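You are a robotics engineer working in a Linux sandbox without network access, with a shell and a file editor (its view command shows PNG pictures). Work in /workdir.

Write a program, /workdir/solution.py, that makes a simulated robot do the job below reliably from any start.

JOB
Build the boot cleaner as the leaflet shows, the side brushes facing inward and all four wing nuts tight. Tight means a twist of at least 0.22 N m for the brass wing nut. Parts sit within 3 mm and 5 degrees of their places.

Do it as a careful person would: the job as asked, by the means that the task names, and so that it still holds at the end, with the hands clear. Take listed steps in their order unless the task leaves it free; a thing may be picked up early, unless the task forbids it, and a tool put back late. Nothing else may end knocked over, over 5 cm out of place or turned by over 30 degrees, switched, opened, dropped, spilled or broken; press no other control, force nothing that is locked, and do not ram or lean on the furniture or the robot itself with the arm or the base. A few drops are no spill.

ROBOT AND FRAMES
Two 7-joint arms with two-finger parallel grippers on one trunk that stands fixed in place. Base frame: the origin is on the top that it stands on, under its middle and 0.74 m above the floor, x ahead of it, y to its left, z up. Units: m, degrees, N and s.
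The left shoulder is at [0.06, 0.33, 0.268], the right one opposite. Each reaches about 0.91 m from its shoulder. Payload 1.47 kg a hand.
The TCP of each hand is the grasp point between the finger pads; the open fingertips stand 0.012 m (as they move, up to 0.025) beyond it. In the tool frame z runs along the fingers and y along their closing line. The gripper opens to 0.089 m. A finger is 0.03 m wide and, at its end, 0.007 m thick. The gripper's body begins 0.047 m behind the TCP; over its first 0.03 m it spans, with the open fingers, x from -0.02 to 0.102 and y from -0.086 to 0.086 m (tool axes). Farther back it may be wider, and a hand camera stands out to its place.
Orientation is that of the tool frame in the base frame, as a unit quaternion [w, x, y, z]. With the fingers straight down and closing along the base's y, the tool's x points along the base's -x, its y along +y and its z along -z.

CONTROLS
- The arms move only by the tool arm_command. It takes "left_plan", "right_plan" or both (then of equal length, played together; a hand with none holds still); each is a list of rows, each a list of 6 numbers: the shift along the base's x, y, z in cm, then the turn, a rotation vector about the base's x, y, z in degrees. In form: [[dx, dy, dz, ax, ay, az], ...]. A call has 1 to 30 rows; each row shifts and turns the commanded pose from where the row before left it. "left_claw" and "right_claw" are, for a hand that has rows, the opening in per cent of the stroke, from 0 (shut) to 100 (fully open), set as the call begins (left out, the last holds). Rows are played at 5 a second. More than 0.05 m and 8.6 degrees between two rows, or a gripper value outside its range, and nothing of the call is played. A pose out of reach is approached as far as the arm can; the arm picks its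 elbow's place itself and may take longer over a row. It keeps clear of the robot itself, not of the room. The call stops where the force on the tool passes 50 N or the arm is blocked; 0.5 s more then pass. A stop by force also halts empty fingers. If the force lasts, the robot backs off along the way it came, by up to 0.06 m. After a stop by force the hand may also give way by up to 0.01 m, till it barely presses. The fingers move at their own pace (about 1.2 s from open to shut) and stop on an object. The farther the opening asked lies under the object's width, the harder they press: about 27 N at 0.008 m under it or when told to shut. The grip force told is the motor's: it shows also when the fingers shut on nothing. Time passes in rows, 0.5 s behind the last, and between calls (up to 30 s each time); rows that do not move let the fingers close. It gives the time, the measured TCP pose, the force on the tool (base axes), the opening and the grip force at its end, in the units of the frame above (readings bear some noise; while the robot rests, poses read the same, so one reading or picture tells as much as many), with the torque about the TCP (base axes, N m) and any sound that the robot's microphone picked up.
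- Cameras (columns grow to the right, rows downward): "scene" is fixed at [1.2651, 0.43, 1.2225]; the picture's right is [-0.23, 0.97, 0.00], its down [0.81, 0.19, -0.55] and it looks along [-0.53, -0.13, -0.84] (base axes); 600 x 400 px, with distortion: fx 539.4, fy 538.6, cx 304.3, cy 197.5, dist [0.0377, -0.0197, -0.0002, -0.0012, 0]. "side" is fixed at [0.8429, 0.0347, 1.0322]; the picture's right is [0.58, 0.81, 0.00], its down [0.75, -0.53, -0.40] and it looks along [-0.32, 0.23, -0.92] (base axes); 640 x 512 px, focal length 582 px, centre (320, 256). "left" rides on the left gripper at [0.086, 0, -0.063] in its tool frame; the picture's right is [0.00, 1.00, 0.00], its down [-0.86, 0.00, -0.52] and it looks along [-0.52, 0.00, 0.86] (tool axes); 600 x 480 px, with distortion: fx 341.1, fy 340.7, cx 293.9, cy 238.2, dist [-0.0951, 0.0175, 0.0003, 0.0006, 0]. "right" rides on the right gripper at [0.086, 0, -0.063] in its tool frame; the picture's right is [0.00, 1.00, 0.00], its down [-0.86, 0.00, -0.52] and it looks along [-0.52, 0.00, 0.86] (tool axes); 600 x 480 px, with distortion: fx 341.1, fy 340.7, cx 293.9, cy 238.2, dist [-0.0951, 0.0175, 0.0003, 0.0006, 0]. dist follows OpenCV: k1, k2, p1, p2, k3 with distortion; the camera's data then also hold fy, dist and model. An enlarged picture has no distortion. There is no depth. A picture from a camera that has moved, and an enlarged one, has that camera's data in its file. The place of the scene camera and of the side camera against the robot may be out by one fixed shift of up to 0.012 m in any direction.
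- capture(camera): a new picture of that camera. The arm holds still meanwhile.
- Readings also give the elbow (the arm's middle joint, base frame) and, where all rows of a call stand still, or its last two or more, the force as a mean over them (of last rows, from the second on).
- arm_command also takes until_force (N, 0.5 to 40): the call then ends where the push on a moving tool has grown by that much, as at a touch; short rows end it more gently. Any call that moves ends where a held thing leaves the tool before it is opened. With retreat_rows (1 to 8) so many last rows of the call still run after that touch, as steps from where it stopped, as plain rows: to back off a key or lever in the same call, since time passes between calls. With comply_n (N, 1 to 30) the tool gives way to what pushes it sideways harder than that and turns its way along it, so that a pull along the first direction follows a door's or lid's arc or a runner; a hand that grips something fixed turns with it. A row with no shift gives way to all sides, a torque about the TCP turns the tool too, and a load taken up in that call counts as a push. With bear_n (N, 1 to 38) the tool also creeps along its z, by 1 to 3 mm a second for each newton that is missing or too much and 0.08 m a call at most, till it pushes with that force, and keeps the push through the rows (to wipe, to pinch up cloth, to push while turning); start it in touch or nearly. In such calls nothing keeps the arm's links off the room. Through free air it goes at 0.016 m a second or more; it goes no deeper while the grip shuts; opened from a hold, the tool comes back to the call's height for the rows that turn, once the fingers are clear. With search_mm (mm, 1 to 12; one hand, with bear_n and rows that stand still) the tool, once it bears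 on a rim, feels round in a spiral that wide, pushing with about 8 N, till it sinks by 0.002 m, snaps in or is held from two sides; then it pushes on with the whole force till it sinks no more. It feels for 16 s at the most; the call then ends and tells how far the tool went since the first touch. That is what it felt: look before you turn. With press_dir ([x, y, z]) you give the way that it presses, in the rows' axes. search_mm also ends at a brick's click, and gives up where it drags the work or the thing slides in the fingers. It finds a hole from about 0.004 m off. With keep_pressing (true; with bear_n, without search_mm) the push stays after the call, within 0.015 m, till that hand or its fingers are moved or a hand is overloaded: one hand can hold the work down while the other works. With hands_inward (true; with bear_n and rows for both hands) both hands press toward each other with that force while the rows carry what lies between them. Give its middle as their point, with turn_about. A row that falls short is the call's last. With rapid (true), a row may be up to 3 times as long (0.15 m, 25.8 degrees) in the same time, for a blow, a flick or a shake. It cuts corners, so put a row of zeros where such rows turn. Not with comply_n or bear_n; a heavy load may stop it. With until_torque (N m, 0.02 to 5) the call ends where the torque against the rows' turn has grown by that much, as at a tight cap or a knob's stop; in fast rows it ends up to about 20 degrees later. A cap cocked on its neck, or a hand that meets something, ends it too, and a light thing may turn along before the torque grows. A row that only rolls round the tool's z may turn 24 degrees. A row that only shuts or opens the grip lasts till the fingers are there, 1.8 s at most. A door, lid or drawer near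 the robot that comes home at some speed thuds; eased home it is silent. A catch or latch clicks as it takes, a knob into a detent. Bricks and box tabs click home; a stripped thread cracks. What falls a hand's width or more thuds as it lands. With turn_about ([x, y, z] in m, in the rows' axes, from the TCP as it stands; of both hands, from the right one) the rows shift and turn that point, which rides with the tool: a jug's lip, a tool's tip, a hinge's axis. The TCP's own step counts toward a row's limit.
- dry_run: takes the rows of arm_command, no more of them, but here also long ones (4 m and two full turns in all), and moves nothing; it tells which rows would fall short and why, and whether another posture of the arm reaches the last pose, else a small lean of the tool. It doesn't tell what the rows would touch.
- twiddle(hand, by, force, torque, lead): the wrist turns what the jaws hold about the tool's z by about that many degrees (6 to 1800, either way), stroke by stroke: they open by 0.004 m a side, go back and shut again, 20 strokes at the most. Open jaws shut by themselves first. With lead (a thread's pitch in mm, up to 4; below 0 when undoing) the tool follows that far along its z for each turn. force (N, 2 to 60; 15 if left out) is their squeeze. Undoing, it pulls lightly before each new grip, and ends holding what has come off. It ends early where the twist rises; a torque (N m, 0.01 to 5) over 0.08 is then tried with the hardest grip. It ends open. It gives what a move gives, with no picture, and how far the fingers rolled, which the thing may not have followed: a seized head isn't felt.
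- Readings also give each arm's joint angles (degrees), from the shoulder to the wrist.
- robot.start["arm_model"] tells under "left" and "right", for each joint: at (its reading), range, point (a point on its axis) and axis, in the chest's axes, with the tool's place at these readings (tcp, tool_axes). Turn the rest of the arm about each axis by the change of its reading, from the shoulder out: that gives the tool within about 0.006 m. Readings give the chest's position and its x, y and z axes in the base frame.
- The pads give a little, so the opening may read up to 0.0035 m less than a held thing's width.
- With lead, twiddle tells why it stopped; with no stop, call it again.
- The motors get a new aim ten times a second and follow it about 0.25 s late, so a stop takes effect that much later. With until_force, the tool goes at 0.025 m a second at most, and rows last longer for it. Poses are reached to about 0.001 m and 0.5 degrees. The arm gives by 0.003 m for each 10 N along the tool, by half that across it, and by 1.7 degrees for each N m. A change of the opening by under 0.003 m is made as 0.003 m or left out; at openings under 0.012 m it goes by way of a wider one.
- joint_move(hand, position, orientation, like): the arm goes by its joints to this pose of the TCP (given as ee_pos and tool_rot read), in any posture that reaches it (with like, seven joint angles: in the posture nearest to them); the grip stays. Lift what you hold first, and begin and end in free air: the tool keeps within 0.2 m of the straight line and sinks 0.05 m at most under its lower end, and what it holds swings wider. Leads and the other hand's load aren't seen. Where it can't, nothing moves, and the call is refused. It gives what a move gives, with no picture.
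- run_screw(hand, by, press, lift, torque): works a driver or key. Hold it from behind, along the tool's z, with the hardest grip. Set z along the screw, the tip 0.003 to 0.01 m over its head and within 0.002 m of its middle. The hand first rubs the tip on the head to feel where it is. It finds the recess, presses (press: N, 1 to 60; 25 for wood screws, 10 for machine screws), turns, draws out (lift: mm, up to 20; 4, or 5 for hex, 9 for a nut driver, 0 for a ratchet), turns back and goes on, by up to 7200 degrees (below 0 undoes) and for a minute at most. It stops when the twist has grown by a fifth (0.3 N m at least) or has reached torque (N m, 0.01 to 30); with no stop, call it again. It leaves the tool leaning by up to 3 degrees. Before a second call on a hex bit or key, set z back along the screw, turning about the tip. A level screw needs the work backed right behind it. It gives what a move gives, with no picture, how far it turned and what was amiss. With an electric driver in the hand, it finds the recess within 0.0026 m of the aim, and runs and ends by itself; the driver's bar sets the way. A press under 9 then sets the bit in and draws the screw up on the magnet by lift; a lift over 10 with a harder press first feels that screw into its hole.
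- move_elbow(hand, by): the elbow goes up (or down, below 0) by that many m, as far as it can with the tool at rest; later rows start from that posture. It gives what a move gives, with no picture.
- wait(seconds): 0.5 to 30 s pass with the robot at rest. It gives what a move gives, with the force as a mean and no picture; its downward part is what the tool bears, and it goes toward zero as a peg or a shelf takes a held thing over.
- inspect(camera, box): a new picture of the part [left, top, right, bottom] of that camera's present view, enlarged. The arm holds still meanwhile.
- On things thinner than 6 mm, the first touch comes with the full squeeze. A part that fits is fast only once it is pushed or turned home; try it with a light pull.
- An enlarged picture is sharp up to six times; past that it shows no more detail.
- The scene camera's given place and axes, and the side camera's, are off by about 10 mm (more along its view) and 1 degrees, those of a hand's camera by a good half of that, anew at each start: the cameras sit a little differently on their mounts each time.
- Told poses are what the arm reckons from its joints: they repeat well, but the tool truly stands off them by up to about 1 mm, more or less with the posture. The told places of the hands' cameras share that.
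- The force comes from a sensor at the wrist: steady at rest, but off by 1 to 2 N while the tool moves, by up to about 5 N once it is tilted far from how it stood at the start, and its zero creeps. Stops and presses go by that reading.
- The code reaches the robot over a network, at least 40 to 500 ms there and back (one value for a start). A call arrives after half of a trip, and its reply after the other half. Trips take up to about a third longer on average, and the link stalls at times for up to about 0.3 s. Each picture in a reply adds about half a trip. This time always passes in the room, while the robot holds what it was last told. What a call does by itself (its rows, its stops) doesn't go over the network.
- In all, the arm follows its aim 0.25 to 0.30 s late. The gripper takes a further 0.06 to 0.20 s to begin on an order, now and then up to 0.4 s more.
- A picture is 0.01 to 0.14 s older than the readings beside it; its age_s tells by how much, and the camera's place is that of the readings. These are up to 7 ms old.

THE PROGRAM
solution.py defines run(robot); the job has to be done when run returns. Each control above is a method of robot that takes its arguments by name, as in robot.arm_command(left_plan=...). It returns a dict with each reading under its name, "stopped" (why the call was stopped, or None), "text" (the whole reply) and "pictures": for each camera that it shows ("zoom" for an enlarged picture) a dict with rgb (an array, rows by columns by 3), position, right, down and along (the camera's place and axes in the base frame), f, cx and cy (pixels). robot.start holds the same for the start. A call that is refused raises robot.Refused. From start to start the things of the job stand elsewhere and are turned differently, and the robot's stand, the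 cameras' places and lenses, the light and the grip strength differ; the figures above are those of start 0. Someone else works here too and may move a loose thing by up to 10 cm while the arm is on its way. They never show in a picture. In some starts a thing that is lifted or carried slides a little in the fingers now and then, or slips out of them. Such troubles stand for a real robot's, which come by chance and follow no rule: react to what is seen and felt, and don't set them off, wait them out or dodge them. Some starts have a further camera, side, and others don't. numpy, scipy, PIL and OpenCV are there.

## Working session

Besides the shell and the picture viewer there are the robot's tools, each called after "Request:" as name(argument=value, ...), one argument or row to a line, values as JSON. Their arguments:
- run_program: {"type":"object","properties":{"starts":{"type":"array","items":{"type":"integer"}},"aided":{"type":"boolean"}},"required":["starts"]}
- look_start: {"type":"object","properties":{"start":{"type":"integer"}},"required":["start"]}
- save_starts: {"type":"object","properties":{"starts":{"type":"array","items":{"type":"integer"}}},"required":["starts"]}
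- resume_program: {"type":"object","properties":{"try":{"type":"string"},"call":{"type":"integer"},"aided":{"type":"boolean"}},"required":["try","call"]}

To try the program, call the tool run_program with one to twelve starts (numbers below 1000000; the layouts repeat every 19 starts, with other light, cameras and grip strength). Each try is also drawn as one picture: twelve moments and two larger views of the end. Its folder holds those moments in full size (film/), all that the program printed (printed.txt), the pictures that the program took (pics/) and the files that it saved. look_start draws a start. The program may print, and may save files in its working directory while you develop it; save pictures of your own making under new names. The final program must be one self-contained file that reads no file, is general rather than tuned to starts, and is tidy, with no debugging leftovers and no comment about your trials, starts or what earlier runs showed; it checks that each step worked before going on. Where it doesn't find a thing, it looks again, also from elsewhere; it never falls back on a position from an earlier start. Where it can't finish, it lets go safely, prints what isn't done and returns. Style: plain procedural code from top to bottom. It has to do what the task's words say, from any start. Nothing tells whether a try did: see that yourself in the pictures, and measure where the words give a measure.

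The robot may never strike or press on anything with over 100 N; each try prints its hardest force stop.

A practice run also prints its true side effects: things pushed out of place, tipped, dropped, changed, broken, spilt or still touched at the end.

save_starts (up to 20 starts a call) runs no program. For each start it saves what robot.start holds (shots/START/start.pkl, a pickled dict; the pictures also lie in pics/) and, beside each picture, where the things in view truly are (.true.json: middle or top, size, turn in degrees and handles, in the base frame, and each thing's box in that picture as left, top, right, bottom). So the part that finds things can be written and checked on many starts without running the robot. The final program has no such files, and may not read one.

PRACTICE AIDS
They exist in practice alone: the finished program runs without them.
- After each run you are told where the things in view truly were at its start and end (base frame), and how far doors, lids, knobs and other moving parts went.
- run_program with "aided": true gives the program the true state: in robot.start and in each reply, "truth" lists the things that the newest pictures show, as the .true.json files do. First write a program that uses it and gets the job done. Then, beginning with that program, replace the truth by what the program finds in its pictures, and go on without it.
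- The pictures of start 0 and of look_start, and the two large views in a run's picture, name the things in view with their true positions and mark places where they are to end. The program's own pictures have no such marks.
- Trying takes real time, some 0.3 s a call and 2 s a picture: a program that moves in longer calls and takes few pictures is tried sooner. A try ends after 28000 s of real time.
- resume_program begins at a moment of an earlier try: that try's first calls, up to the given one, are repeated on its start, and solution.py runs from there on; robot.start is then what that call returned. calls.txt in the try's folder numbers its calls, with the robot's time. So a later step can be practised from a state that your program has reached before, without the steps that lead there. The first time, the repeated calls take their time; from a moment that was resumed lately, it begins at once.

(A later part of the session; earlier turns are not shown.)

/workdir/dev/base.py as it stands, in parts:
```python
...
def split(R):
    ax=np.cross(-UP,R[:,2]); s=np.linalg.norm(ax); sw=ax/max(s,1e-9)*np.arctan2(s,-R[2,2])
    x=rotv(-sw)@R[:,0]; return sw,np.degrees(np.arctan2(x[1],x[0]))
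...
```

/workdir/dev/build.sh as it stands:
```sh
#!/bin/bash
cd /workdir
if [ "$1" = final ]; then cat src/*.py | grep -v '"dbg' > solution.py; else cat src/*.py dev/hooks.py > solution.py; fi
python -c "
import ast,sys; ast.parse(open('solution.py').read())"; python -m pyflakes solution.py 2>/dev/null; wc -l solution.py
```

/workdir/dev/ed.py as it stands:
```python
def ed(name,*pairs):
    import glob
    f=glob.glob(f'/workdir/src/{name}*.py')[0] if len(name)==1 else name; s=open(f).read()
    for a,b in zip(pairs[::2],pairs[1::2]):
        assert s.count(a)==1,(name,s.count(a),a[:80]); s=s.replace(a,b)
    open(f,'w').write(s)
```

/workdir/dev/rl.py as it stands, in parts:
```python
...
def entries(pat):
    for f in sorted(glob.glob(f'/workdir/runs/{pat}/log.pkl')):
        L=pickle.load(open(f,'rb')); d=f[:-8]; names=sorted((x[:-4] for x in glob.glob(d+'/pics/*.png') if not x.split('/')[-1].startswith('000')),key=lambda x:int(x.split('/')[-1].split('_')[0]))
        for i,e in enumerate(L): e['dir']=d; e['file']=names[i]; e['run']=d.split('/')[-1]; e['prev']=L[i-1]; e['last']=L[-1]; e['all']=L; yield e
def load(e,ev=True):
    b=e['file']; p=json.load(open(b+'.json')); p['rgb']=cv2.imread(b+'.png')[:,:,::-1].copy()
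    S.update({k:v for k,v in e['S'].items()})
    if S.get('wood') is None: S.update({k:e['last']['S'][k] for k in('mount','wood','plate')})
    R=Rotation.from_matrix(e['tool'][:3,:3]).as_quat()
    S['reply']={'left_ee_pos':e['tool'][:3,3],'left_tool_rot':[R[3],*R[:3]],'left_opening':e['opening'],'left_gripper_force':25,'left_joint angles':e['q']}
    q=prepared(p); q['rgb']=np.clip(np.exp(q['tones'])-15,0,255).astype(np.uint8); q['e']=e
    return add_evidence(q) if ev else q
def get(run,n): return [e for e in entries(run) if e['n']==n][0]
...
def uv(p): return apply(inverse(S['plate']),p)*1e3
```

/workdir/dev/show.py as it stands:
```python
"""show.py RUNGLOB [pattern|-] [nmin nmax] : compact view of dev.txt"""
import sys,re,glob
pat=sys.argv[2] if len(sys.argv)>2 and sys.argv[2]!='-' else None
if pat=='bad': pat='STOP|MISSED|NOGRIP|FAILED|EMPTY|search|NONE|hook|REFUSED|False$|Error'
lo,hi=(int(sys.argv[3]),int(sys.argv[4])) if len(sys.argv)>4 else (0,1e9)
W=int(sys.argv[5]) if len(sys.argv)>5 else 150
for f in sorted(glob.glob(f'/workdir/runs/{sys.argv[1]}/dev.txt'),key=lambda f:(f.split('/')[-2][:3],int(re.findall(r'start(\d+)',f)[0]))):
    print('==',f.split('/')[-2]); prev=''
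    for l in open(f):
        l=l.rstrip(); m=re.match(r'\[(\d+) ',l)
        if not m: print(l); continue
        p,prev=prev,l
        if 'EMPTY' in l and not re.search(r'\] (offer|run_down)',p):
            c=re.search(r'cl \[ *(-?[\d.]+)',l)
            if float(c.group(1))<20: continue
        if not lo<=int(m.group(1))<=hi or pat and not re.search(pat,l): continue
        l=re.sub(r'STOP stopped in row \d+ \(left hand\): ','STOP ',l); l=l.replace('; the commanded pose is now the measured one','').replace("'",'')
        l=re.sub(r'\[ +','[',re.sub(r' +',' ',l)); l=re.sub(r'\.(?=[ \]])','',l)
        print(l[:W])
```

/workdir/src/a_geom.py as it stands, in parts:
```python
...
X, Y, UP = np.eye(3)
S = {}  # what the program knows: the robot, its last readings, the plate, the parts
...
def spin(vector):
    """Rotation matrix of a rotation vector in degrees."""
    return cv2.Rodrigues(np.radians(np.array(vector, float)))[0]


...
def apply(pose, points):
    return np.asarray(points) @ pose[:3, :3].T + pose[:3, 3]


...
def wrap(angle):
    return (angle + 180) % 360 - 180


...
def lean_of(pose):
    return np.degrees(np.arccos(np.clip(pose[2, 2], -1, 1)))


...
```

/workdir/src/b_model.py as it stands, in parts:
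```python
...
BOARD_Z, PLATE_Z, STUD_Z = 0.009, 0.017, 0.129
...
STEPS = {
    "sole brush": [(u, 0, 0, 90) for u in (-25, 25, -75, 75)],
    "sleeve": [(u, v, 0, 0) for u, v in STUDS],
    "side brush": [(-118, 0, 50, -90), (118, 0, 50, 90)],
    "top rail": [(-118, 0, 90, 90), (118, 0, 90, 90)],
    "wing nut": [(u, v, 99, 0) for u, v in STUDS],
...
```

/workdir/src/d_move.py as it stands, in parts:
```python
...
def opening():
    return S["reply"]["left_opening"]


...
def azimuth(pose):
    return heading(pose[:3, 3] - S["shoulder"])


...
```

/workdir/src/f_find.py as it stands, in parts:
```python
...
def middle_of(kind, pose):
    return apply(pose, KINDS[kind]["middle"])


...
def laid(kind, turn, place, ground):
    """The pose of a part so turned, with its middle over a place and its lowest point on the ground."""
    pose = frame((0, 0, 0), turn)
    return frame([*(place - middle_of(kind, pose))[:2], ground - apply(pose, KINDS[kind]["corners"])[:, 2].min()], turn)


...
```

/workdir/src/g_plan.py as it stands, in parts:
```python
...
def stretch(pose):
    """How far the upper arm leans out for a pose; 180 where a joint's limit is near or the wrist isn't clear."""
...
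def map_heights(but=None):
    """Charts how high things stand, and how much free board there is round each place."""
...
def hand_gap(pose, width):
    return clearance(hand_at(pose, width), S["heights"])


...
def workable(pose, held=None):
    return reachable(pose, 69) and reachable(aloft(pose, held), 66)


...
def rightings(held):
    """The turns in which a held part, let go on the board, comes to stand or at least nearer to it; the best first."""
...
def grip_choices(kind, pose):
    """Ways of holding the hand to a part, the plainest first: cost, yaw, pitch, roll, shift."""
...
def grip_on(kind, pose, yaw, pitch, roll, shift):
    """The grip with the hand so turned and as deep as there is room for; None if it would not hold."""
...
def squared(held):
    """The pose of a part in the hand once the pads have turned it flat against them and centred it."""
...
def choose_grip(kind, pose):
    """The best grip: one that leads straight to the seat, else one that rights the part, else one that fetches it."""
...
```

View /workdir/tmp/v.png

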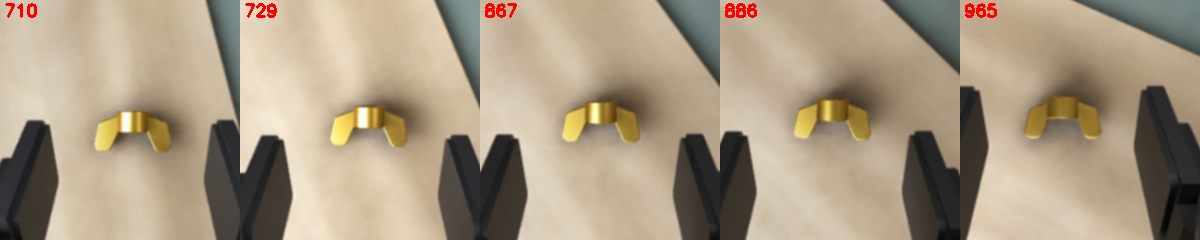

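```bash
cd /workdir && cp -r src tmp/src_bak7 && cd dev && cat ed.py && python - <<'E'
from ed import ed
ed('g','''    proper = closing[2] < 0.1 if kind == "sleeve" else closing[1] > (0.97 if kind == "wing nut" else 0.995)
''','''    rolled = kind == "wing nut" and lean_of(pose) > 45 and closing[2] < 0.14 and closing[1] > 0.9
    proper = closing[2] < 0.1 if kind == "sleeve" else rolled or closing[1] > (0.97 if kind == "wing nut" else 0.995)
''',
'''    cost += 4000 * bare + 1000 * max(0, min(closing[1:]) - 0.12) if kind == "top rail" else 12000 * bare
''','''    cost += 4000 * bare + 1000 * max(0, min(closing[1:]) - 0.12) if kind == "top rail" else 12000 * bare
    cost += 25000 * min(width - np.ptp(padded), 0.0012) * (kind == "wing nut")
''',
'''"proper": proper and bare < 0.001}''','''"proper": proper and bare < (0.003 if rolled else 0.001)}''')
ed('h','''np.clip(hand_gap(place, opening()) - 0.0007, -0.0007, 0.008)''','''np.clip(hand_gap(place, opening()) - 0.0015, -0.0015, 0.008)''',
'''range(12 + 5 * len(STEPS[kind]))''','''range(20 + 8 * len(STEPS[kind]))''')
E
cat > ../tmp/t20.py <<'E'
import sys; sys.path.insert(0,'/workdir/dev')
from rl import *
def plan(e,q):
    load(e,False); part=[p for p in S['loose'] if p is q][0]
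    h=choose_grip('wing nut',q['pose'])
    if not h: return 'NONE'
    tipz=apply(h['pose'],np.array([0,0,0.018]))*1e3
    return f"pitch {np.degrees(np.arcsin(h['tool'][2,0])):.0f} w {h['width']*1e3:.1f} proper {h['proper']} tip {tipz} right {[round(lean_of(t)) for t in rightings(dict(h,pose=squared(h)))][:1]} st {stretch(h['tool']):.0f}"
for run,ns in (('027_start143',(729,867,886)),('027_start134',(686,)),('027_start141',None),('027_start142',None),('027_start145',None),('027_start148',None),('027_start150',None)):
    E=list(entries(run))
    if ns is None:
        e=[e for e in E if not open_seats_len(e)][0] if 0 else [e for e in E if sum(p['kind']=='top rail' for p in e['S']['fitted'])==2][0]
        for q in e['S']['loose']:
            if q['kind']=='wing nut': print(run,e['n'],uv(middle_of('wing nut',q['pose'])),round(lean_of(q['pose'])),plan(e,q))
        continue
    for e in E:
        if e['n'] in ns:
            q=min([q for q in e['S']['loose'] if q['kind']=='wing nut'],key=lambda q:np.linalg.norm((q['pose']-e['tool'])[:2,3]))
            print(run,e['n'],uv(middle_of('wing nut',q['pose'])),round(lean_of(q['pose'])),plan(e,q))
e=get('027_start134',686)
q=min([q for q in e['S']['loose'] if q['kind']=='wing nut'],key=lambda q:np.linalg.norm((q['pose']-e['tool'])[:2,3]))
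m=middle_of('wing nut',q['pose'])
for lean in (90,94):
  for roll in (8,12,15,18,22):
    for yaw in (0,70,200):
        q['pose']=laid('wing nut',spin(UP*yaw)@spin([0,lean,0])@spin(UP*roll),m,BOARD_Z); print(lean,roll,yaw,plan(e,q))
E
OMP_NUM_THREADS=1 python ../tmp/t20.py
```

```text
def ed(name,*pairs):
    import glob
    f=glob.glob(f'/workdir/src/{name}*.py')[0] if len(name)==1 else name; s=open(f).read()
    for a,b in zip(pairs[::2],pairs[1::2]):
        assert s.count(a)==1,(name,s.count(a),a[:80]); s=s.replace(a,b)
    open(f,'w').write(s)Traceback (most recent call last):
  File "/workdir/dev/../tmp/t20.py", line 19, in <module>
    print(run,e['n'],uv(middle_of('wing nut',q['pose'])),round(lean_of(q['pose'])),plan(e,q))
                     ~~^^^^^^^^^^^^^^^^^^^^^^^^^^^^^^^^^
  File "/workdir/dev/rl.py", line 22, in uv
    def uv(p): return apply(inverse(S['plate']),p)*1e3
                                    ~^^^^^^^^^
KeyError: 'plate'
```

```bash
cd /workdir/dev && sed -i 's/^    E=list(entries(run))/    E=list(entries(run)); S["plate"]=E[-1]["S"]["plate"]/' ../tmp/t20.py && OMP_NUM_THREADS=1 python ../tmp/t20.py
```

```text
027_start143 729 [ 305.8 -134.5    0.9] 90 pitch 30 w 37.1 proper True tip [-0.2  0.  24.7] right [22] st 58
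027_start143 867 [ 309.4 -131.7    0.9] 90 pitch 30 w 37.1 proper True tip [-0.2  0.  24.7] right [22] st 58
027_start143 886 [ 314.1 -129.3    0.9] 90 pitch 30 w 37.1 proper True tip [-0.2 -0.  24.7] right [22] st 59
027_start134 686 [-200.4 -120.1    1.1] 89 pitch 0 w 36.7 proper True tip [ 0.   0.  16.9] right [22] st 19
027_start141 505 [  66.6 -193.1    0.1] 90 pitch 0 w 40.4 proper True tip [ 0.  -0.  17.7] right [22] st 48
027_start141 505 [ 225.  -193.1    0.1] 90 pitch 30 w 40.4 proper True tip [-7.6  0.  21.4] right [] st 57
027_start141 505 [ 132.9 -181.1    0.1] 90 pitch 0 w 40.4 proper True tip [-0.  -0.  17.7] right [22] st 58
027_start141 505 [-362.9 -145.2    0.1] 90 pitch 0 w 40.4 proper True tip [-0.  -0.  17.7] right [22] st 19
027_start142 528 [ 109.  -190.8    0.2] 90 pitch 0 w 40.4 proper True tip [ 4.  -0.  17.7] right [22] st 57
027_start142 528 [ -15.6 -182.7    0.2] 90 pitch 0 w 40.4 proper True tip [ 0.   0.  17.7] right [22] st 39
027_start142 528 [ 190.9 -149.8    0.2] 90 pitch -30 w 40.4 proper True tip [ 7.5  0.  21.3] right [11] st 58
027_start142 528 [-268.1 -172.7    0.2] 90 pitch 0 w 40.4 proper True tip [ 0.  -0.  17.7] right [22] st 23
027_start145 567 [  32.2 -203.5   -9.5] 90 pitch 0 w 33.9 proper False tip [-15.2  -2.7  17.9] right [] st 50
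027_start145 567 [-317.5 -167.2   -1.4] 123 pitch 0 w 39.8 proper True tip [ 7.   0.  23.2] right [88] st 20
027_start145 567 [ -70.1 -181.7   -0.5] 90 pitch 0 w 40.4 proper True tip [ 0.  -0.  18.4] right [22] st 35
027_start145 567 [ 198.2 -176.    -0.5] 90 pitch -30 w 40.4 proper True tip [ 7.9  0.  22. ] right [11] st 58
027_start148 549 [ 154.  -207.7   -6.2] 0 pitch 15 w 40.4 proper True tip [-0.5  0.  20.4] right [0] st 53
027_start148 549 [ -62.5 -198.8   -8.5] 90 pitch -15 w 31.1 proper False tip [-14.2   0.3  26.3] right [] st 50
027_start148 549 [   2.6 -160.4    0.5] 90 pitch 0 w 40.4 proper True tip [-0.  -0.  17.4] right [22] st 38
027_start148 549 [-322.2 -167.     0.5] 90 pitch 0 w 40.4 proper True tip [-0.  -0.  17.4] right [] st 20
027_start150 489 [ -33.2 -163.9    0.4] 90 pitch 0 w 40.4 proper True tip [-0.   0.  17.4] right [22] st 28
027_start150 489 [ 122.2 -213.2   -8.6] 90 pitch 38 w 37.1 proper True tip [-10.7   0.   24.9] right [22] st 61
027_start150 489 [-169.7 -189.9    0.4] 90 pitch 0 w 40.4 proper True tip [ 0.   0.  17.4] right [22] st 22
027_start150 489 [-404.7  -99.9    0.4] 90 pitch 0 w 40.4 proper True tip [-0.  -0.  17.4] right [22] st 6
90 8 0 pitch 0 w 40.3 proper True tip [-0.  -0.  16.8] right [22] st 19
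90 8 70 pitch 0 w 40.3 proper True tip [ 0.   0.  16.8] right [] st 18
90 8 200 pitch 0 w 40.3 proper True tip [-0.  -0.  16.8] right [22] st 17
90 12 0 pitch 0 w 39.9 proper True tip [-0.  -0.  16.8] right [22] st 19
90 12 70 pitch 0 w 39.9 proper True tip [ 0.  -0.  16.8] right [] st 18
90 12 200 pitch 0 w 39.9 proper True tip [-0.  -0.  16.8] right [22] st 17
90 15 0 pitch 0 w 39.5 proper True tip [-0.  -0.  16.7] right [22] st 19
90 15 70 pitch 0 w 39.5 proper True tip [ 0.  -0.  16.7] right [] st 18
90 15 200 pitch 0 w 39.5 proper True tip [-0.   0.  16.7] right [22] st 17
90 18 0 pitch 0 w 39.1 proper True tip [-0.  -0.  16.9] right [22] st 19
90 18 70 pitch 0 w 39.1 proper True tip [ 0.  -0.  16.9] right [] st 18
90 18 200 pitch 0 w 39.1 proper True tip [-0.   0.  16.9] right [22] st 17
90 22 0 pitch 0 w 38.4 proper True tip [-0.  -0.  15.9] right [22] st 19
90 22 70 pitch 0 w 38.4 proper True tip [ 0.  -0.  15.9] right [] st 18
90 22 200 pitch 0 w 38.4 proper True tip [-0.  -0.  15.9] right [22] st 17
94 8 0 pitch -15 w 40.3 proper True tip [ 5.8  0.  19.6] right [22] st 26
94 8 70 pitch 0 w 40.3 proper True tip [-0.  -0.  17.3] right [] st 18
94 8 200 pitch -15 w 40.3 proper True tip [ 5.8 -0.  19.6] right [22] st 14
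94 12 0 pitch -15 w 39.7 proper True tip [ 5.8  0.1 19.6] right [22] st 26
94 12 70 pitch 0 w 39.9 proper True tip [-0.  -0.  17.3] right [] st 18
94 12 200 pitch -15 w 39.7 proper True tip [ 5.8  0.1 19.6] right [22] st 14
94 15 0 pitch -15 w 38.2 proper True tip [ 5.8 -0.  19.5] right [22] st 26
94 15 70 pitch 0 w 39.5 proper True tip [ 0.   0.  17.2] right [] st 18
94 15 200 pitch -15 w 38.2 proper True tip [ 5.8 -0.  19.5] right [22] st 14
94 18 0 pitch -15 w 36.1 proper True tip [ 5.7 -0.  19.3] right [22] st 26
94 18 70 pitch 0 w 39.1 proper True tip [-0.  0. 17.] right [] st 18
94 18 200 pitch -15 w 36.1 proper True tip [ 5.7 -0.  19.3] right [22] st 14
94 22 0 pitch -15 w 35.5 proper True tip [ 5.4 -0.  18.2] right [22] st 26
94 22 70 pitch 0 w 38.4 proper True tip [-0.   0.  15.9] right [] st 18
94 22 200 pitch -15 w 35.5 proper True tip [ 5.4 -0.  18.2] right [22] st 14
```

```bash
cd /workdir/dev && cat > ../tmp/t21.py <<'E'
import sys; sys.path.insert(0,'/workdir/dev')
from rl import *
def cands(e,q):
    load(e,False); map_heights(); out=[]; kind='wing nut'; pose=q['pose']
    for cost,*ch in grip_choices(kind,pose):
        h=grip_on(kind,pose,*ch)
        if not h or not h['proper'] or abs(wrap(ch[0]-azimuth(pose)))>120: continue
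        t=rightings(dict(h,pose=squared(h)))
        out.append(f"c {cost:.0f}+{h['cost']:.0f} yaw {wrap(ch[0]-azimuth(pose)):.0f} pitch {ch[1]} sh {ch[3]*1e3:.0f} w {h['width']*1e3:.1f} tip {apply(h['pose'],np.array([0,0,0.018]))*1e3} right {[round(lean_of(x)) for x in t][:1]} st {stretch(h['tool']):.0f} work {workable(h['tool'])} ")
    print('\n'.join(o for o in out if 'work True' in o or 'pitch 3' in o))
e=get('027_start143',729)
q=min([q for q in e['S']['loose'] if q['kind']=='wing nut'],key=lambda q:np.linalg.norm((q['pose']-e['tool'])[:2,3]))
cands(e,q); print()
e=get('027_start150',489)
q=[q for q in e['S']['loose'] if q['kind']=='wing nut'][1]
cands(e,q)
E
OMP_NUM_THREADS=1 python ../tmp/t21.py
```

```text
c 8+26 yaw 12 pitch 30 sh 0 w 39.8 tip [-3.7 -0.  22.7] right [] st 59 work True 
c 9+49 yaw 12 pitch 30 sh -4 w 37.1 tip [-0.2  0.  24.7] right [22] st 58 work True 
c 9+11 yaw 12 pitch 30 sh 4 w 40.4 tip [-7.2  0.  20.7] right [] st 60 work True 
c 10+31 yaw 12 pitch 38 sh 0 w 39.6 tip [-4.6 -0.  23.7] right [22] st 180 work False 
c 10+11 yaw 12 pitch 30 sh 7 w 40.4 tip [-9.8  0.  19.2] right [] st 60 work True 
c 11+11 yaw 12 pitch 30 sh 10 w 40.4 tip [-12.4   0.   17.7] right [] st 61 work True 
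c 11+11 yaw 12 pitch 38 sh 4 w 40.4 tip [-7.8  0.  21.2] right [22] st 180 work False 
c 12+11 yaw 12 pitch 38 sh 7 w 40.4 tip [-10.2   0.   19.4] right [22] st 180 work False 
c 13+11 yaw 12 pitch 38 sh 10 w 40.4 tip [-12.5   0.   17.5] right [22] st 180 work False 

c 12+59 yaw 87 pitch 38 sh 4 w 37.1 tip [-10.7   0.   24.9] right [22] st 61 work True 
c 14+58 yaw 87 pitch 45 sh 4 w 37.1 tip [-11.    0.   24.4] right [11] st 65 work True 
```

```bash
cd /workdir/dev && python - <<'E'
from ed import ed
ed('g','''closing[2] < 0.14 and closing[1] > 0.9
''','''closing[2] < 0.14 and 0.9 < closing[1] < 0.985
''',
'''    cost += 25000 * min(width - np.ptp(padded), 0.0012) * (kind == "wing nut")
''','''    cost += 50000 * (width - np.ptp(padded)) * (kind == "wing nut" and proper and not rolled)
''')
E
OMP_NUM_THREADS=1 python ../tmp/t20.py | awk 'NR<25 || NR%3==0'
```

```text
027_start143 729 [ 305.8 -134.5    0.9] 90 pitch 30 w 40.4 proper True tip [-7.2  0.  20.7] right [] st 60
027_start143 867 [ 309.4 -131.7    0.9] 90 pitch 30 w 40.4 proper True tip [-7.2  0.  20.7] right [] st 60
027_start143 886 [ 314.1 -129.3    0.9] 90 pitch 30 w 40.4 proper True tip [-7.2  0.  20.7] right [] st 61
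027_start134 686 [-200.4 -120.1    1.1] 89 pitch 0 w 36.7 proper True tip [ 0.   0.  16.9] right [22] st 19
027_start141 505 [  66.6 -193.1    0.1] 90 pitch 0 w 40.4 proper True tip [ 0.  -0.  17.7] right [22] st 48
027_start141 505 [ 225.  -193.1    0.1] 90 pitch 30 w 40.4 proper True tip [-7.6  0.  21.4] right [] st 57
027_start141 505 [ 132.9 -181.1    0.1] 90 pitch 0 w 40.4 proper True tip [-0.  -0.  17.7] right [22] st 58
027_start141 505 [-362.9 -145.2    0.1] 90 pitch 0 w 40.4 proper True tip [-0.  -0.  17.7] right [22] st 19
027_start142 528 [ 109.  -190.8    0.2] 90 pitch 0 w 40.4 proper True tip [ 4.  -0.  17.7] right [22] st 57
027_start142 528 [ -15.6 -182.7    0.2] 90 pitch 0 w 40.4 proper True tip [ 0.   0.  17.7] right [22] st 39
027_start142 528 [ 190.9 -149.8    0.2] 90 pitch -30 w 40.4 proper True tip [ 7.5  0.  21.3] right [11] st 58
027_start142 528 [-268.1 -172.7    0.2] 90 pitch 0 w 40.4 proper True tip [ 0.  -0.  17.7] right [22] st 23
027_start145 567 [  32.2 -203.5   -9.5] 90 pitch 0 w 33.9 proper False tip [-15.2  -2.7  17.9] right [] st 50
027_start145 567 [-317.5 -167.2   -1.4] 123 pitch 0 w 39.8 proper True tip [ 7.   0.  23.2] right [88] st 20
027_start145 567 [ -70.1 -181.7   -0.5] 90 pitch 0 w 40.4 proper True tip [ 0.  -0.  18.4] right [22] st 35
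027_start145 567 [ 198.2 -176.    -0.5] 90 pitch -30 w 40.4 proper True tip [ 7.9  0.  22. ] right [11] st 58
027_start148 549 [ 154.  -207.7   -6.2] 0 pitch 15 w 40.4 proper True tip [-0.5  0.  20.4] right [0] st 53
027_start148 549 [ -62.5 -198.8   -8.5] 90 pitch -15 w 31.1 proper False tip [-14.2   0.3  26.3] right [] st 50
027_start148 549 [   2.6 -160.4    0.5] 90 pitch 0 w 40.4 proper True tip [-0.  -0.  17.4] right [22] st 38
027_start148 549 [-322.2 -167.     0.5] 90 pitch 0 w 40.4 proper True tip [-0.  -0.  17.4] right [] st 20
027_start150 489 [ -33.2 -163.9    0.4] 90 pitch 0 w 40.4 proper True tip [-0.   0.  17.4] right [22] st 28
027_start150 489 [ 122.2 -213.2   -8.6] 90 pitch 0 w 39.2 proper False tip [-3.6  1.6 17.7] right [] st 54
027_start150 489 [-169.7 -189.9    0.4] 90 pitch 0 w 40.4 proper True tip [ 0.   0.  17.4] right [22] st 22
027_start150 489 [-404.7  -99.9    0.4] 90 pitch 0 w 40.4 proper True tip [-0.  -0.  17.4] right [22] st 6
90 8 200 pitch 0 w 40.3 proper True tip [-0.  -0.  16.8] right [22] st 17
90 12 200 pitch 0 w 39.9 proper True tip [-0.  -0.  16.8] right [22] st 17
90 15 200 pitch 0 w 39.5 proper True tip [-0.   0.  16.7] right [22] st 17
90 18 200 pitch 0 w 39.1 proper True tip [-0.   0.  16.9] right [22] st 17
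90 22 200 pitch 0 w 38.4 proper True tip [-0.  -0.  15.9] right [22] st 17
94 8 200 pitch -15 w 40.3 proper True tip [ 5.8 -0.  19.6] right [22] st 14
94 12 200 pitch -15 w 39.7 proper True tip [ 5.8  0.1 19.6] right [22] st 14
94 15 200 pitch -15 w 38.2 proper True tip [ 5.8 -0.  19.5] right [22] st 14
94 18 200 pitch -15 w 36.1 proper True tip [ 5.7 -0.  19.3] right [22] st 14
94 22 200 pitch -15 w 35.5 proper True tip [ 5.4 -0.  18.2] right [22] st 14
```

```bash
cd /workdir && python dev/resume.py '027_start134' 'print(carry_out("wing nut"), tighten_all())' 648 && tail -c 400 solution.py; head -3 runs/027_start134/calls.txt
```

```text
x:abs(x[0]-r['time_s'])+1e3*np.linalg.norm(x[1]-r['left_ee_pos']))
    arm={k:np.array(v,float) for k,v in am['left'].items()}; chest=frame(r['chest position'],np.array(r['chest axes']).T)
    S.update(s); S.update(robot=robot,reply=r,arm=arm,chest=chest,shoulder=apply(chest,arm['point'][0]),doubts=[],misses=[],searches=-1); _L['n']=n; map_heights()
    print(carry_out("wing nut"), tighten_all())
1 3.1 s arm_command
2 4.2 s arm_command
3 4.4 s capture
```

Request:
resume_program(
  try="027_start134",
  call=648,
)

```text
start 134: the program ran to its end; ended at 1726 s after 356 calls; force stops 0; side effects: none; picture: runs/028_start134/film.png
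truly, at the start (base frame, m): sole brush middle [0.385, 0.223, 0.03], turned 45.0 degrees; sole brush middle [0.342, 0.179, 0.03], turned 45.0 degrees; sole brush middle [0.654, 0.491, 0.03], turned 45.0 degrees; sole brush middle [0.698, 0.535, 0.03], turned 45.0 degrees; side brush middle [0.291, 0.128, 0.029], turned 45.0 degrees; top rail middle [0.243, 0.08, 0.021], turned 45.0 degrees; side brush middle [0.749, 0.586, 0.029], turned -135.0 degrees; top rail middle [0.797, 0.634, 0.021], turned 45.0 degrees; spacer sleeve middle [0.421, 0.091, 0.034], turned 37.0 degrees; spacer sleeve middle [0.385, 0.031, 0.034], turned 44.0 degrees; spacer sleeve middle [0.742, 0.403, 0.034], turned 91.0 degrees; spacer sleeve middle [0.808, 0.436, 0.034], turned 23.0 degrees; brass wing nut middle [0.683, 0.211, 0.009], turned 142.0 degrees; brass wing nut middle [0.644, 0.173, 0.008], turned -65.0 degrees; brass wing nut middle [0.702, 0.262, 0.017], turned 98.0 degrees; brass wing nut middle [0.541, 0.127, 0.017], turned 104.0 degrees
truly, at the end (base frame, m): sole brush middle [0.513, 0.328, 0.038], turned 45.0 degrees; sole brush middle [0.478, 0.293, 0.038], turned 45.0 degrees; sole brush middle [0.548, 0.363, 0.038], turned 45.0 degrees; sole brush middle [0.584, 0.399, 0.038], turned 45.0 degrees; side brush middle [0.458, 0.273, 0.087], turned 45.0 degrees; top rail middle [0.447, 0.262, 0.111], turned 45.0 degrees; side brush middle [0.604, 0.42, 0.087], turned -135.0 degrees; top rail middle [0.615, 0.43, 0.111], turned -135.0 degrees; spacer sleeve middle [0.483, 0.227, 0.042], turned 11.0 degrees; spacer sleeve middle [0.411, 0.298, 0.042], turned 107.0 degrees; spacer sleeve middle [0.649, 0.394, 0.042], turned 128.0 degrees; spacer sleeve middle [0.578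, 0.466, 0.042], turned 41.0 degrees; brass wing nut middle [0.578, 0.465, 0.126], turned -10.0 degrees; brass wing nut middle [0.411, 0.298, 0.126], turned 135.0 degrees; brass wing nut middle [0.482, 0.228, 0.126], turned 145.0 degrees; brass wing nut middle [0.649, 0.395, 0.126], turned 165.0 degrees
True 0
calls 1004 time 1725.5 cpu 22
```

```bash
cd /workdir && python dev/show.py '028_*' 'take|put_down|search|check_seat|NOGRIP|carry_out|STOP|tighten (T|F)' 0 2000 150 | grep -v touch
```

```text
== 028_start134
[665 1064] take ok wing nut [-42 -203 -8] lean 91 -> pitch -15 roll -0 yaw -49 w 11.2 proper False at [3.2 -10.6 27.7] F 20.3
[675 1083] put_down wing nut [-280 -120 1] lean 91 tilt 15
[691 1107] take MISSED wing nut [-277 -123 1] lean 91 -> pitch 0 roll 0 yaw 3 w 38.7 proper True at [-18 -0.1 16.5] F 0.1
[696 1111] search wing nut near [-280 -120 1] -> wing nut [-275 -126 1] lean 90 missing False
[711 1132] take ok wing nut [-275 -126 1] lean 91 -> pitch 0 roll 0 yaw 10 w 39.2 proper True at [-22.7 -0 16.2] F 20.0
[722 1151] put_down wing nut [-280 -119 5] lean 22 tilt 69
[739 1173] take ok wing nut [-282 -119 3] lean 0 -> pitch -0 roll 0 yaw 47 w 40.0 proper True at [0.4 -0 32.5] F 24.6
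[781 1287] check_seat full wing nut (-118, 50, 99, 0) cl [39.3 52.9] d 0.80
[797 1310] take ok wing nut [-148 -162 1] lean 90 -> pitch -0 roll -0 yaw 37 w 40.4 proper True at [-18.2 0 16.7] F 24.5
[808 1329] put_down wing nut [-279 -120 5] lean 22 tilt 68
[825 1352] take ok wing nut [-283 -119 3] lean 0 -> pitch -0 roll 0 yaw 70 w 40.0 proper True at [-0.1 -0 32.6] F 24.8
[866 1458] check_seat full wing nut (118, -50, 99, 0) cl [45.8 50.9] d 0.73
[882 1481] take ok wing nut [-200 -120 1] lean 90 -> pitch -0 roll -0 yaw 1 w 39.2 proper True at [-17.7 0 16.4] F 24.9
[893 1500] put_down wing nut [-200 -120 5] lean 22 tilt 67
[909 1524] take ok wing nut [-202 -119 3] lean 0 -> pitch 0 roll -0 yaw -88 w 40.0 proper True at [-0.5 0 33.2] F 24.4
[952 1644] check_seat full wing nut (118, 50, 99, 0) cl [24.1 44.8] d 0.62
[956 1648] check_seat full wing nut (-118, -50, 99, 0) cl [34.6 32.6] d 0.29
[956 1648] check_seat full wing nut (118, -50, 99, 0) cl [41.4 38.2] d 0.32
[956 1648] carry_out wing nut True cpu21
[971 1671] tighten True
[982 1689] tighten True
[993 1708] tighten True
[1004 1726] tighten True
```

```bash
cd /workdir && sed -i '/^from scipy.optimize import minimize$/d' src/a_geom.py && dev/build.sh final && python - <<'E'
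import ast,re
s=open('solution.py').read(); t=ast.parse(s)
names=[]
for n in t.body:
    if isinstance(n,ast.FunctionDef): names.append(n.name)
    elif isinstance(n,ast.Assign):
        for x in ast.walk(n.targets[0]):
            if isinstance(x,ast.Name) and isinstance(x.ctx,ast.Store): names.append(x.id)
    elif isinstance(n,(ast.Import,ast.ImportFrom)): names+= [a.asname or a.name for a in n.names]
used=[x.id for x in ast.walk(t) if isinstance(x,ast.Name) and isinstance(x.ctx,ast.Load)]
print('unused',[n for n in names if n not in used])
for f in ast.walk(t):
    if isinstance(f,ast.FunctionDef):
        st={x.id for x in ast.walk(f) if isinstance(x,ast.Name) and isinstance(x.ctx,ast.Store)}|{a.arg for a in f.args.args}
        ld={x.id for x in ast.walk(f) if isinstance(x,ast.Name) and isinstance(x.ctx,ast.Load)}
        if st-ld-{'_'}: print(f.name,'unused locals',st-ld-{'_'})
        if (st&set(names)): print(f.name,'shadows',st&set(names))
import builtins
allst={x.id for x in ast.walk(t) if isinstance(x,ast.Name) and isinstance(x.ctx,ast.Store)}|{a.arg for a in ast.walk(t) if isinstance(a,ast.arg)}|{f.name for f in ast.walk(t) if isinstance(f,ast.FunctionDef)}|set(names)|set(dir(builtins))
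print('undefined',set(used)-allst)
print([(i+1,len(l)) for i,l in enumerate(s.split('\n')) if len(l)>120])
print(sorted(set(re.findall(r'S\["([a-z ]+)"\]',s))))
E
grep -n 'dbg\|print(\|open(' solution.py
```

```text
1601 solution.py
unused ['STUD_Z', 'run']
fit_edges shadows {'matches'}
undefined set()
[(249, 123), (484, 122), (570, 121), (577, 128), (633, 121), (692, 123), (700, 132), (724, 122), (761, 124), (778, 121), (825, 132), (855, 121), (885, 122), (979, 127), (1031, 131), (1082, 122), (1131, 122), (1172, 127), (1185, 126), (1187, 130), (1196, 122), (1197, 124), (1222, 123), (1261, 122), (1302, 121), (1309, 123), (1352, 122)]
['arm', 'chest', 'doubts', 'fitted', 'fixtures', 'heights', 'loose', 'misses', 'mount', 'plate', 'props', 'reply', 'robot', 'room', 'searches', 'shoulder', 'wide heights', 'wing nut', 'wood']
1601:    print(f"Not done: {undone}." if undone else "The boot cleaner is built and its wing nuts are tight.")
```

```bash
cd /workdir && awk 'length>120{print FILENAME":"FNR": "$0}' src/*.py | grep -v dbg; grep -n 'matches(' src/*.py dev/hooks.py | cut -c1-120
```

```text
src/c_cam.py:26:     rays = np.insert(np.array(pixels, float), 2, 1, axis=-1) @ (picture["pose"][:3, :3] @ np.linalg.inv(picture["lens"])).T
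src/e_see.py:112:         share = np.mean(clear * (np.abs(misfit(change)) < np.maximum(0.5, 0.7 / np.concatenate([m[4] for m in matches]))))
src/f_find.py:82:     picture["board"] = ground_at(on_plane(picture, np.indices(clear.shape)[::-1].transpose(1, 2, 0), BOARD_Z)) == BOARD_Z
src/f_find.py:89:     pieces = [(apply(pose, piece["corners"]), COLOURS.index(piece["colour"])) for pose, piece in pieces + [(S["plate"], LABEL)]]
src/f_find.py:145:                * (1000 * apply(inverse(picture["pose"]), place)[2] / picture["lens"][0, 0]) ** 2 for picture in pictures)
src/f_find.py:204:     return [("plate", S["plate"])] + [(part["kind"], part["pose"]) for part in S["fitted"] + S["loose"] if part is not but]
src/f_find.py:212:         shapes = np.array([laid(kind, spin(UP * yaw) @ spin(rest), np.zeros(3), 0) for yaw in range(0, 1 if standing else 360, 12)])
src/f_find.py:236:               for pose in poses for other in [propped(pictures[0], kind, pose)] if 0.003 < abs(other - pose)[2, 3] < 0.06]
src/f_find.py:273:     groups = resting_poses(picture, kind, KINDS[kind]["rests"][:1 if kind == "sleeve" and not everywhere else None], pixels)
src/f_find.py:290:             others = [middle_of(kind, part["pose"]) for part in S["fitted"] + S["loose"] + found if part["kind"] == kind]
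src/f_find.py:337:         np.linalg.norm((part["pose"] - picture["pose"])[:2, 3]) > 0.1 and clarity(picture, part["kind"], part["pose"]).min() > 0.1)]
src/f_find.py:368:     return pose if all(convincing(kind, colours + 2 * max(lines - 0.55, 0), lines) for colours, lines in shown) else None
src/f_find.py:400:         S["fitted"].append({"kind": kind, "seat": seat, "pose": flat(pose[:3, 3], heading(seen[:3, 0])) if nut else pose})
src/g_plan.py:93:     return np.vstack([box[:3] + list(itertools.product(*[np.linspace(-half, half, int(half / 0.004) + 2) for half in box[3:]]))
src/g_plan.py:145:     for seat in sorted(open_seats(kind), key=lambda seat: (abs(seat[0]), np.linalg.norm((seat_pose(seat) - held["tool"])[:3, 3]))):
src/g_plan.py:196:         facing = [heading(part[:3, 2]) if lying_nut else swing_and_yaw(part @ inverse(held["pose"]))[1] for part in parts]
src/g_plan.py:245:         lift = max(0, 0.002 - min([hand_gap(hand, width + spare) + tip_length(width + spare) - tip_length(width), *gaps]))
src/g_plan.py:286:         cost += held["cost"] + 40 * sum(np.linalg.norm((other - held["tool"]) * [1, 1, 1, 25]) < 0.25 for other in S["misses"])
src/g_plan.py:299:     for turn, back, tilt in itertools.product((aside, -aside), (0.06, 0.03, 0.09, 0, 0.12, -0.03, 0.16), (20, 10, 30, 0, 40)):
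src/g_plan.py:301:         pose = frame([*(point - (back - 0.07 * bool(aside)) * toward(yaw))[:2], 0.19], fingers_down(yaw, tilt - 20 * bool(aside)))
src/h_handle.py:6: LOOKOUTS = ([(u, -0.06, 0.28, -90, 20) for u in (-0.27, 0, 0.26)] + [(u, 0.02, 0.24, -45, 20) for u in (0.28, 0.05, -0.2)]
src/h_handle.py:7:             + [(u, -0.1, 0.22, -90, 25) for u in (-0.36, -0.18, 0, 0.18)] + [(u, 0, 0.22, 45, 0) for u in (0.25, 0, -0.25)])
src/h_handle.py:32:     views += [frame([*(S["shoulder"] + 0.45 * toward(yaw))[:2], 0.38], fingers_down(yaw, 25)) for yaw in (0, -30, 30, -60)]
src/h_handle.py:71:                 return next((part for part in loose(kind) if not count_near(before, middle_of(kind, part["pose"]))), None)
src/h_handle.py:112:     """Goes straight down toward a pose, the last rows slow, till the tool is held up; returns how far above it stays."""
src/h_handle.py:119:         if not call("arm_command", left_plan=rows, until_force=force)["stopped"] or (tool() - goal)[2, 3] > height - 0.001:
src/h_handle.py:162:         if not (glide(stand, held["opening"], until_force=15) if near else travel(stand, width=held and held["opening"])):
src/f_find.py:117:def matches(picture, kind, poses):
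src/f_find.py:144:    return sum(np.array([1, 2, 0, -0.5]) @ matches(picture, kind, poses) / len(pictures)
src/f_find.py:150:    sums = np.hstack([matches(picture, kind, poses[n:n + 3000]) for n in range(0, len(poses), 3000)])
```

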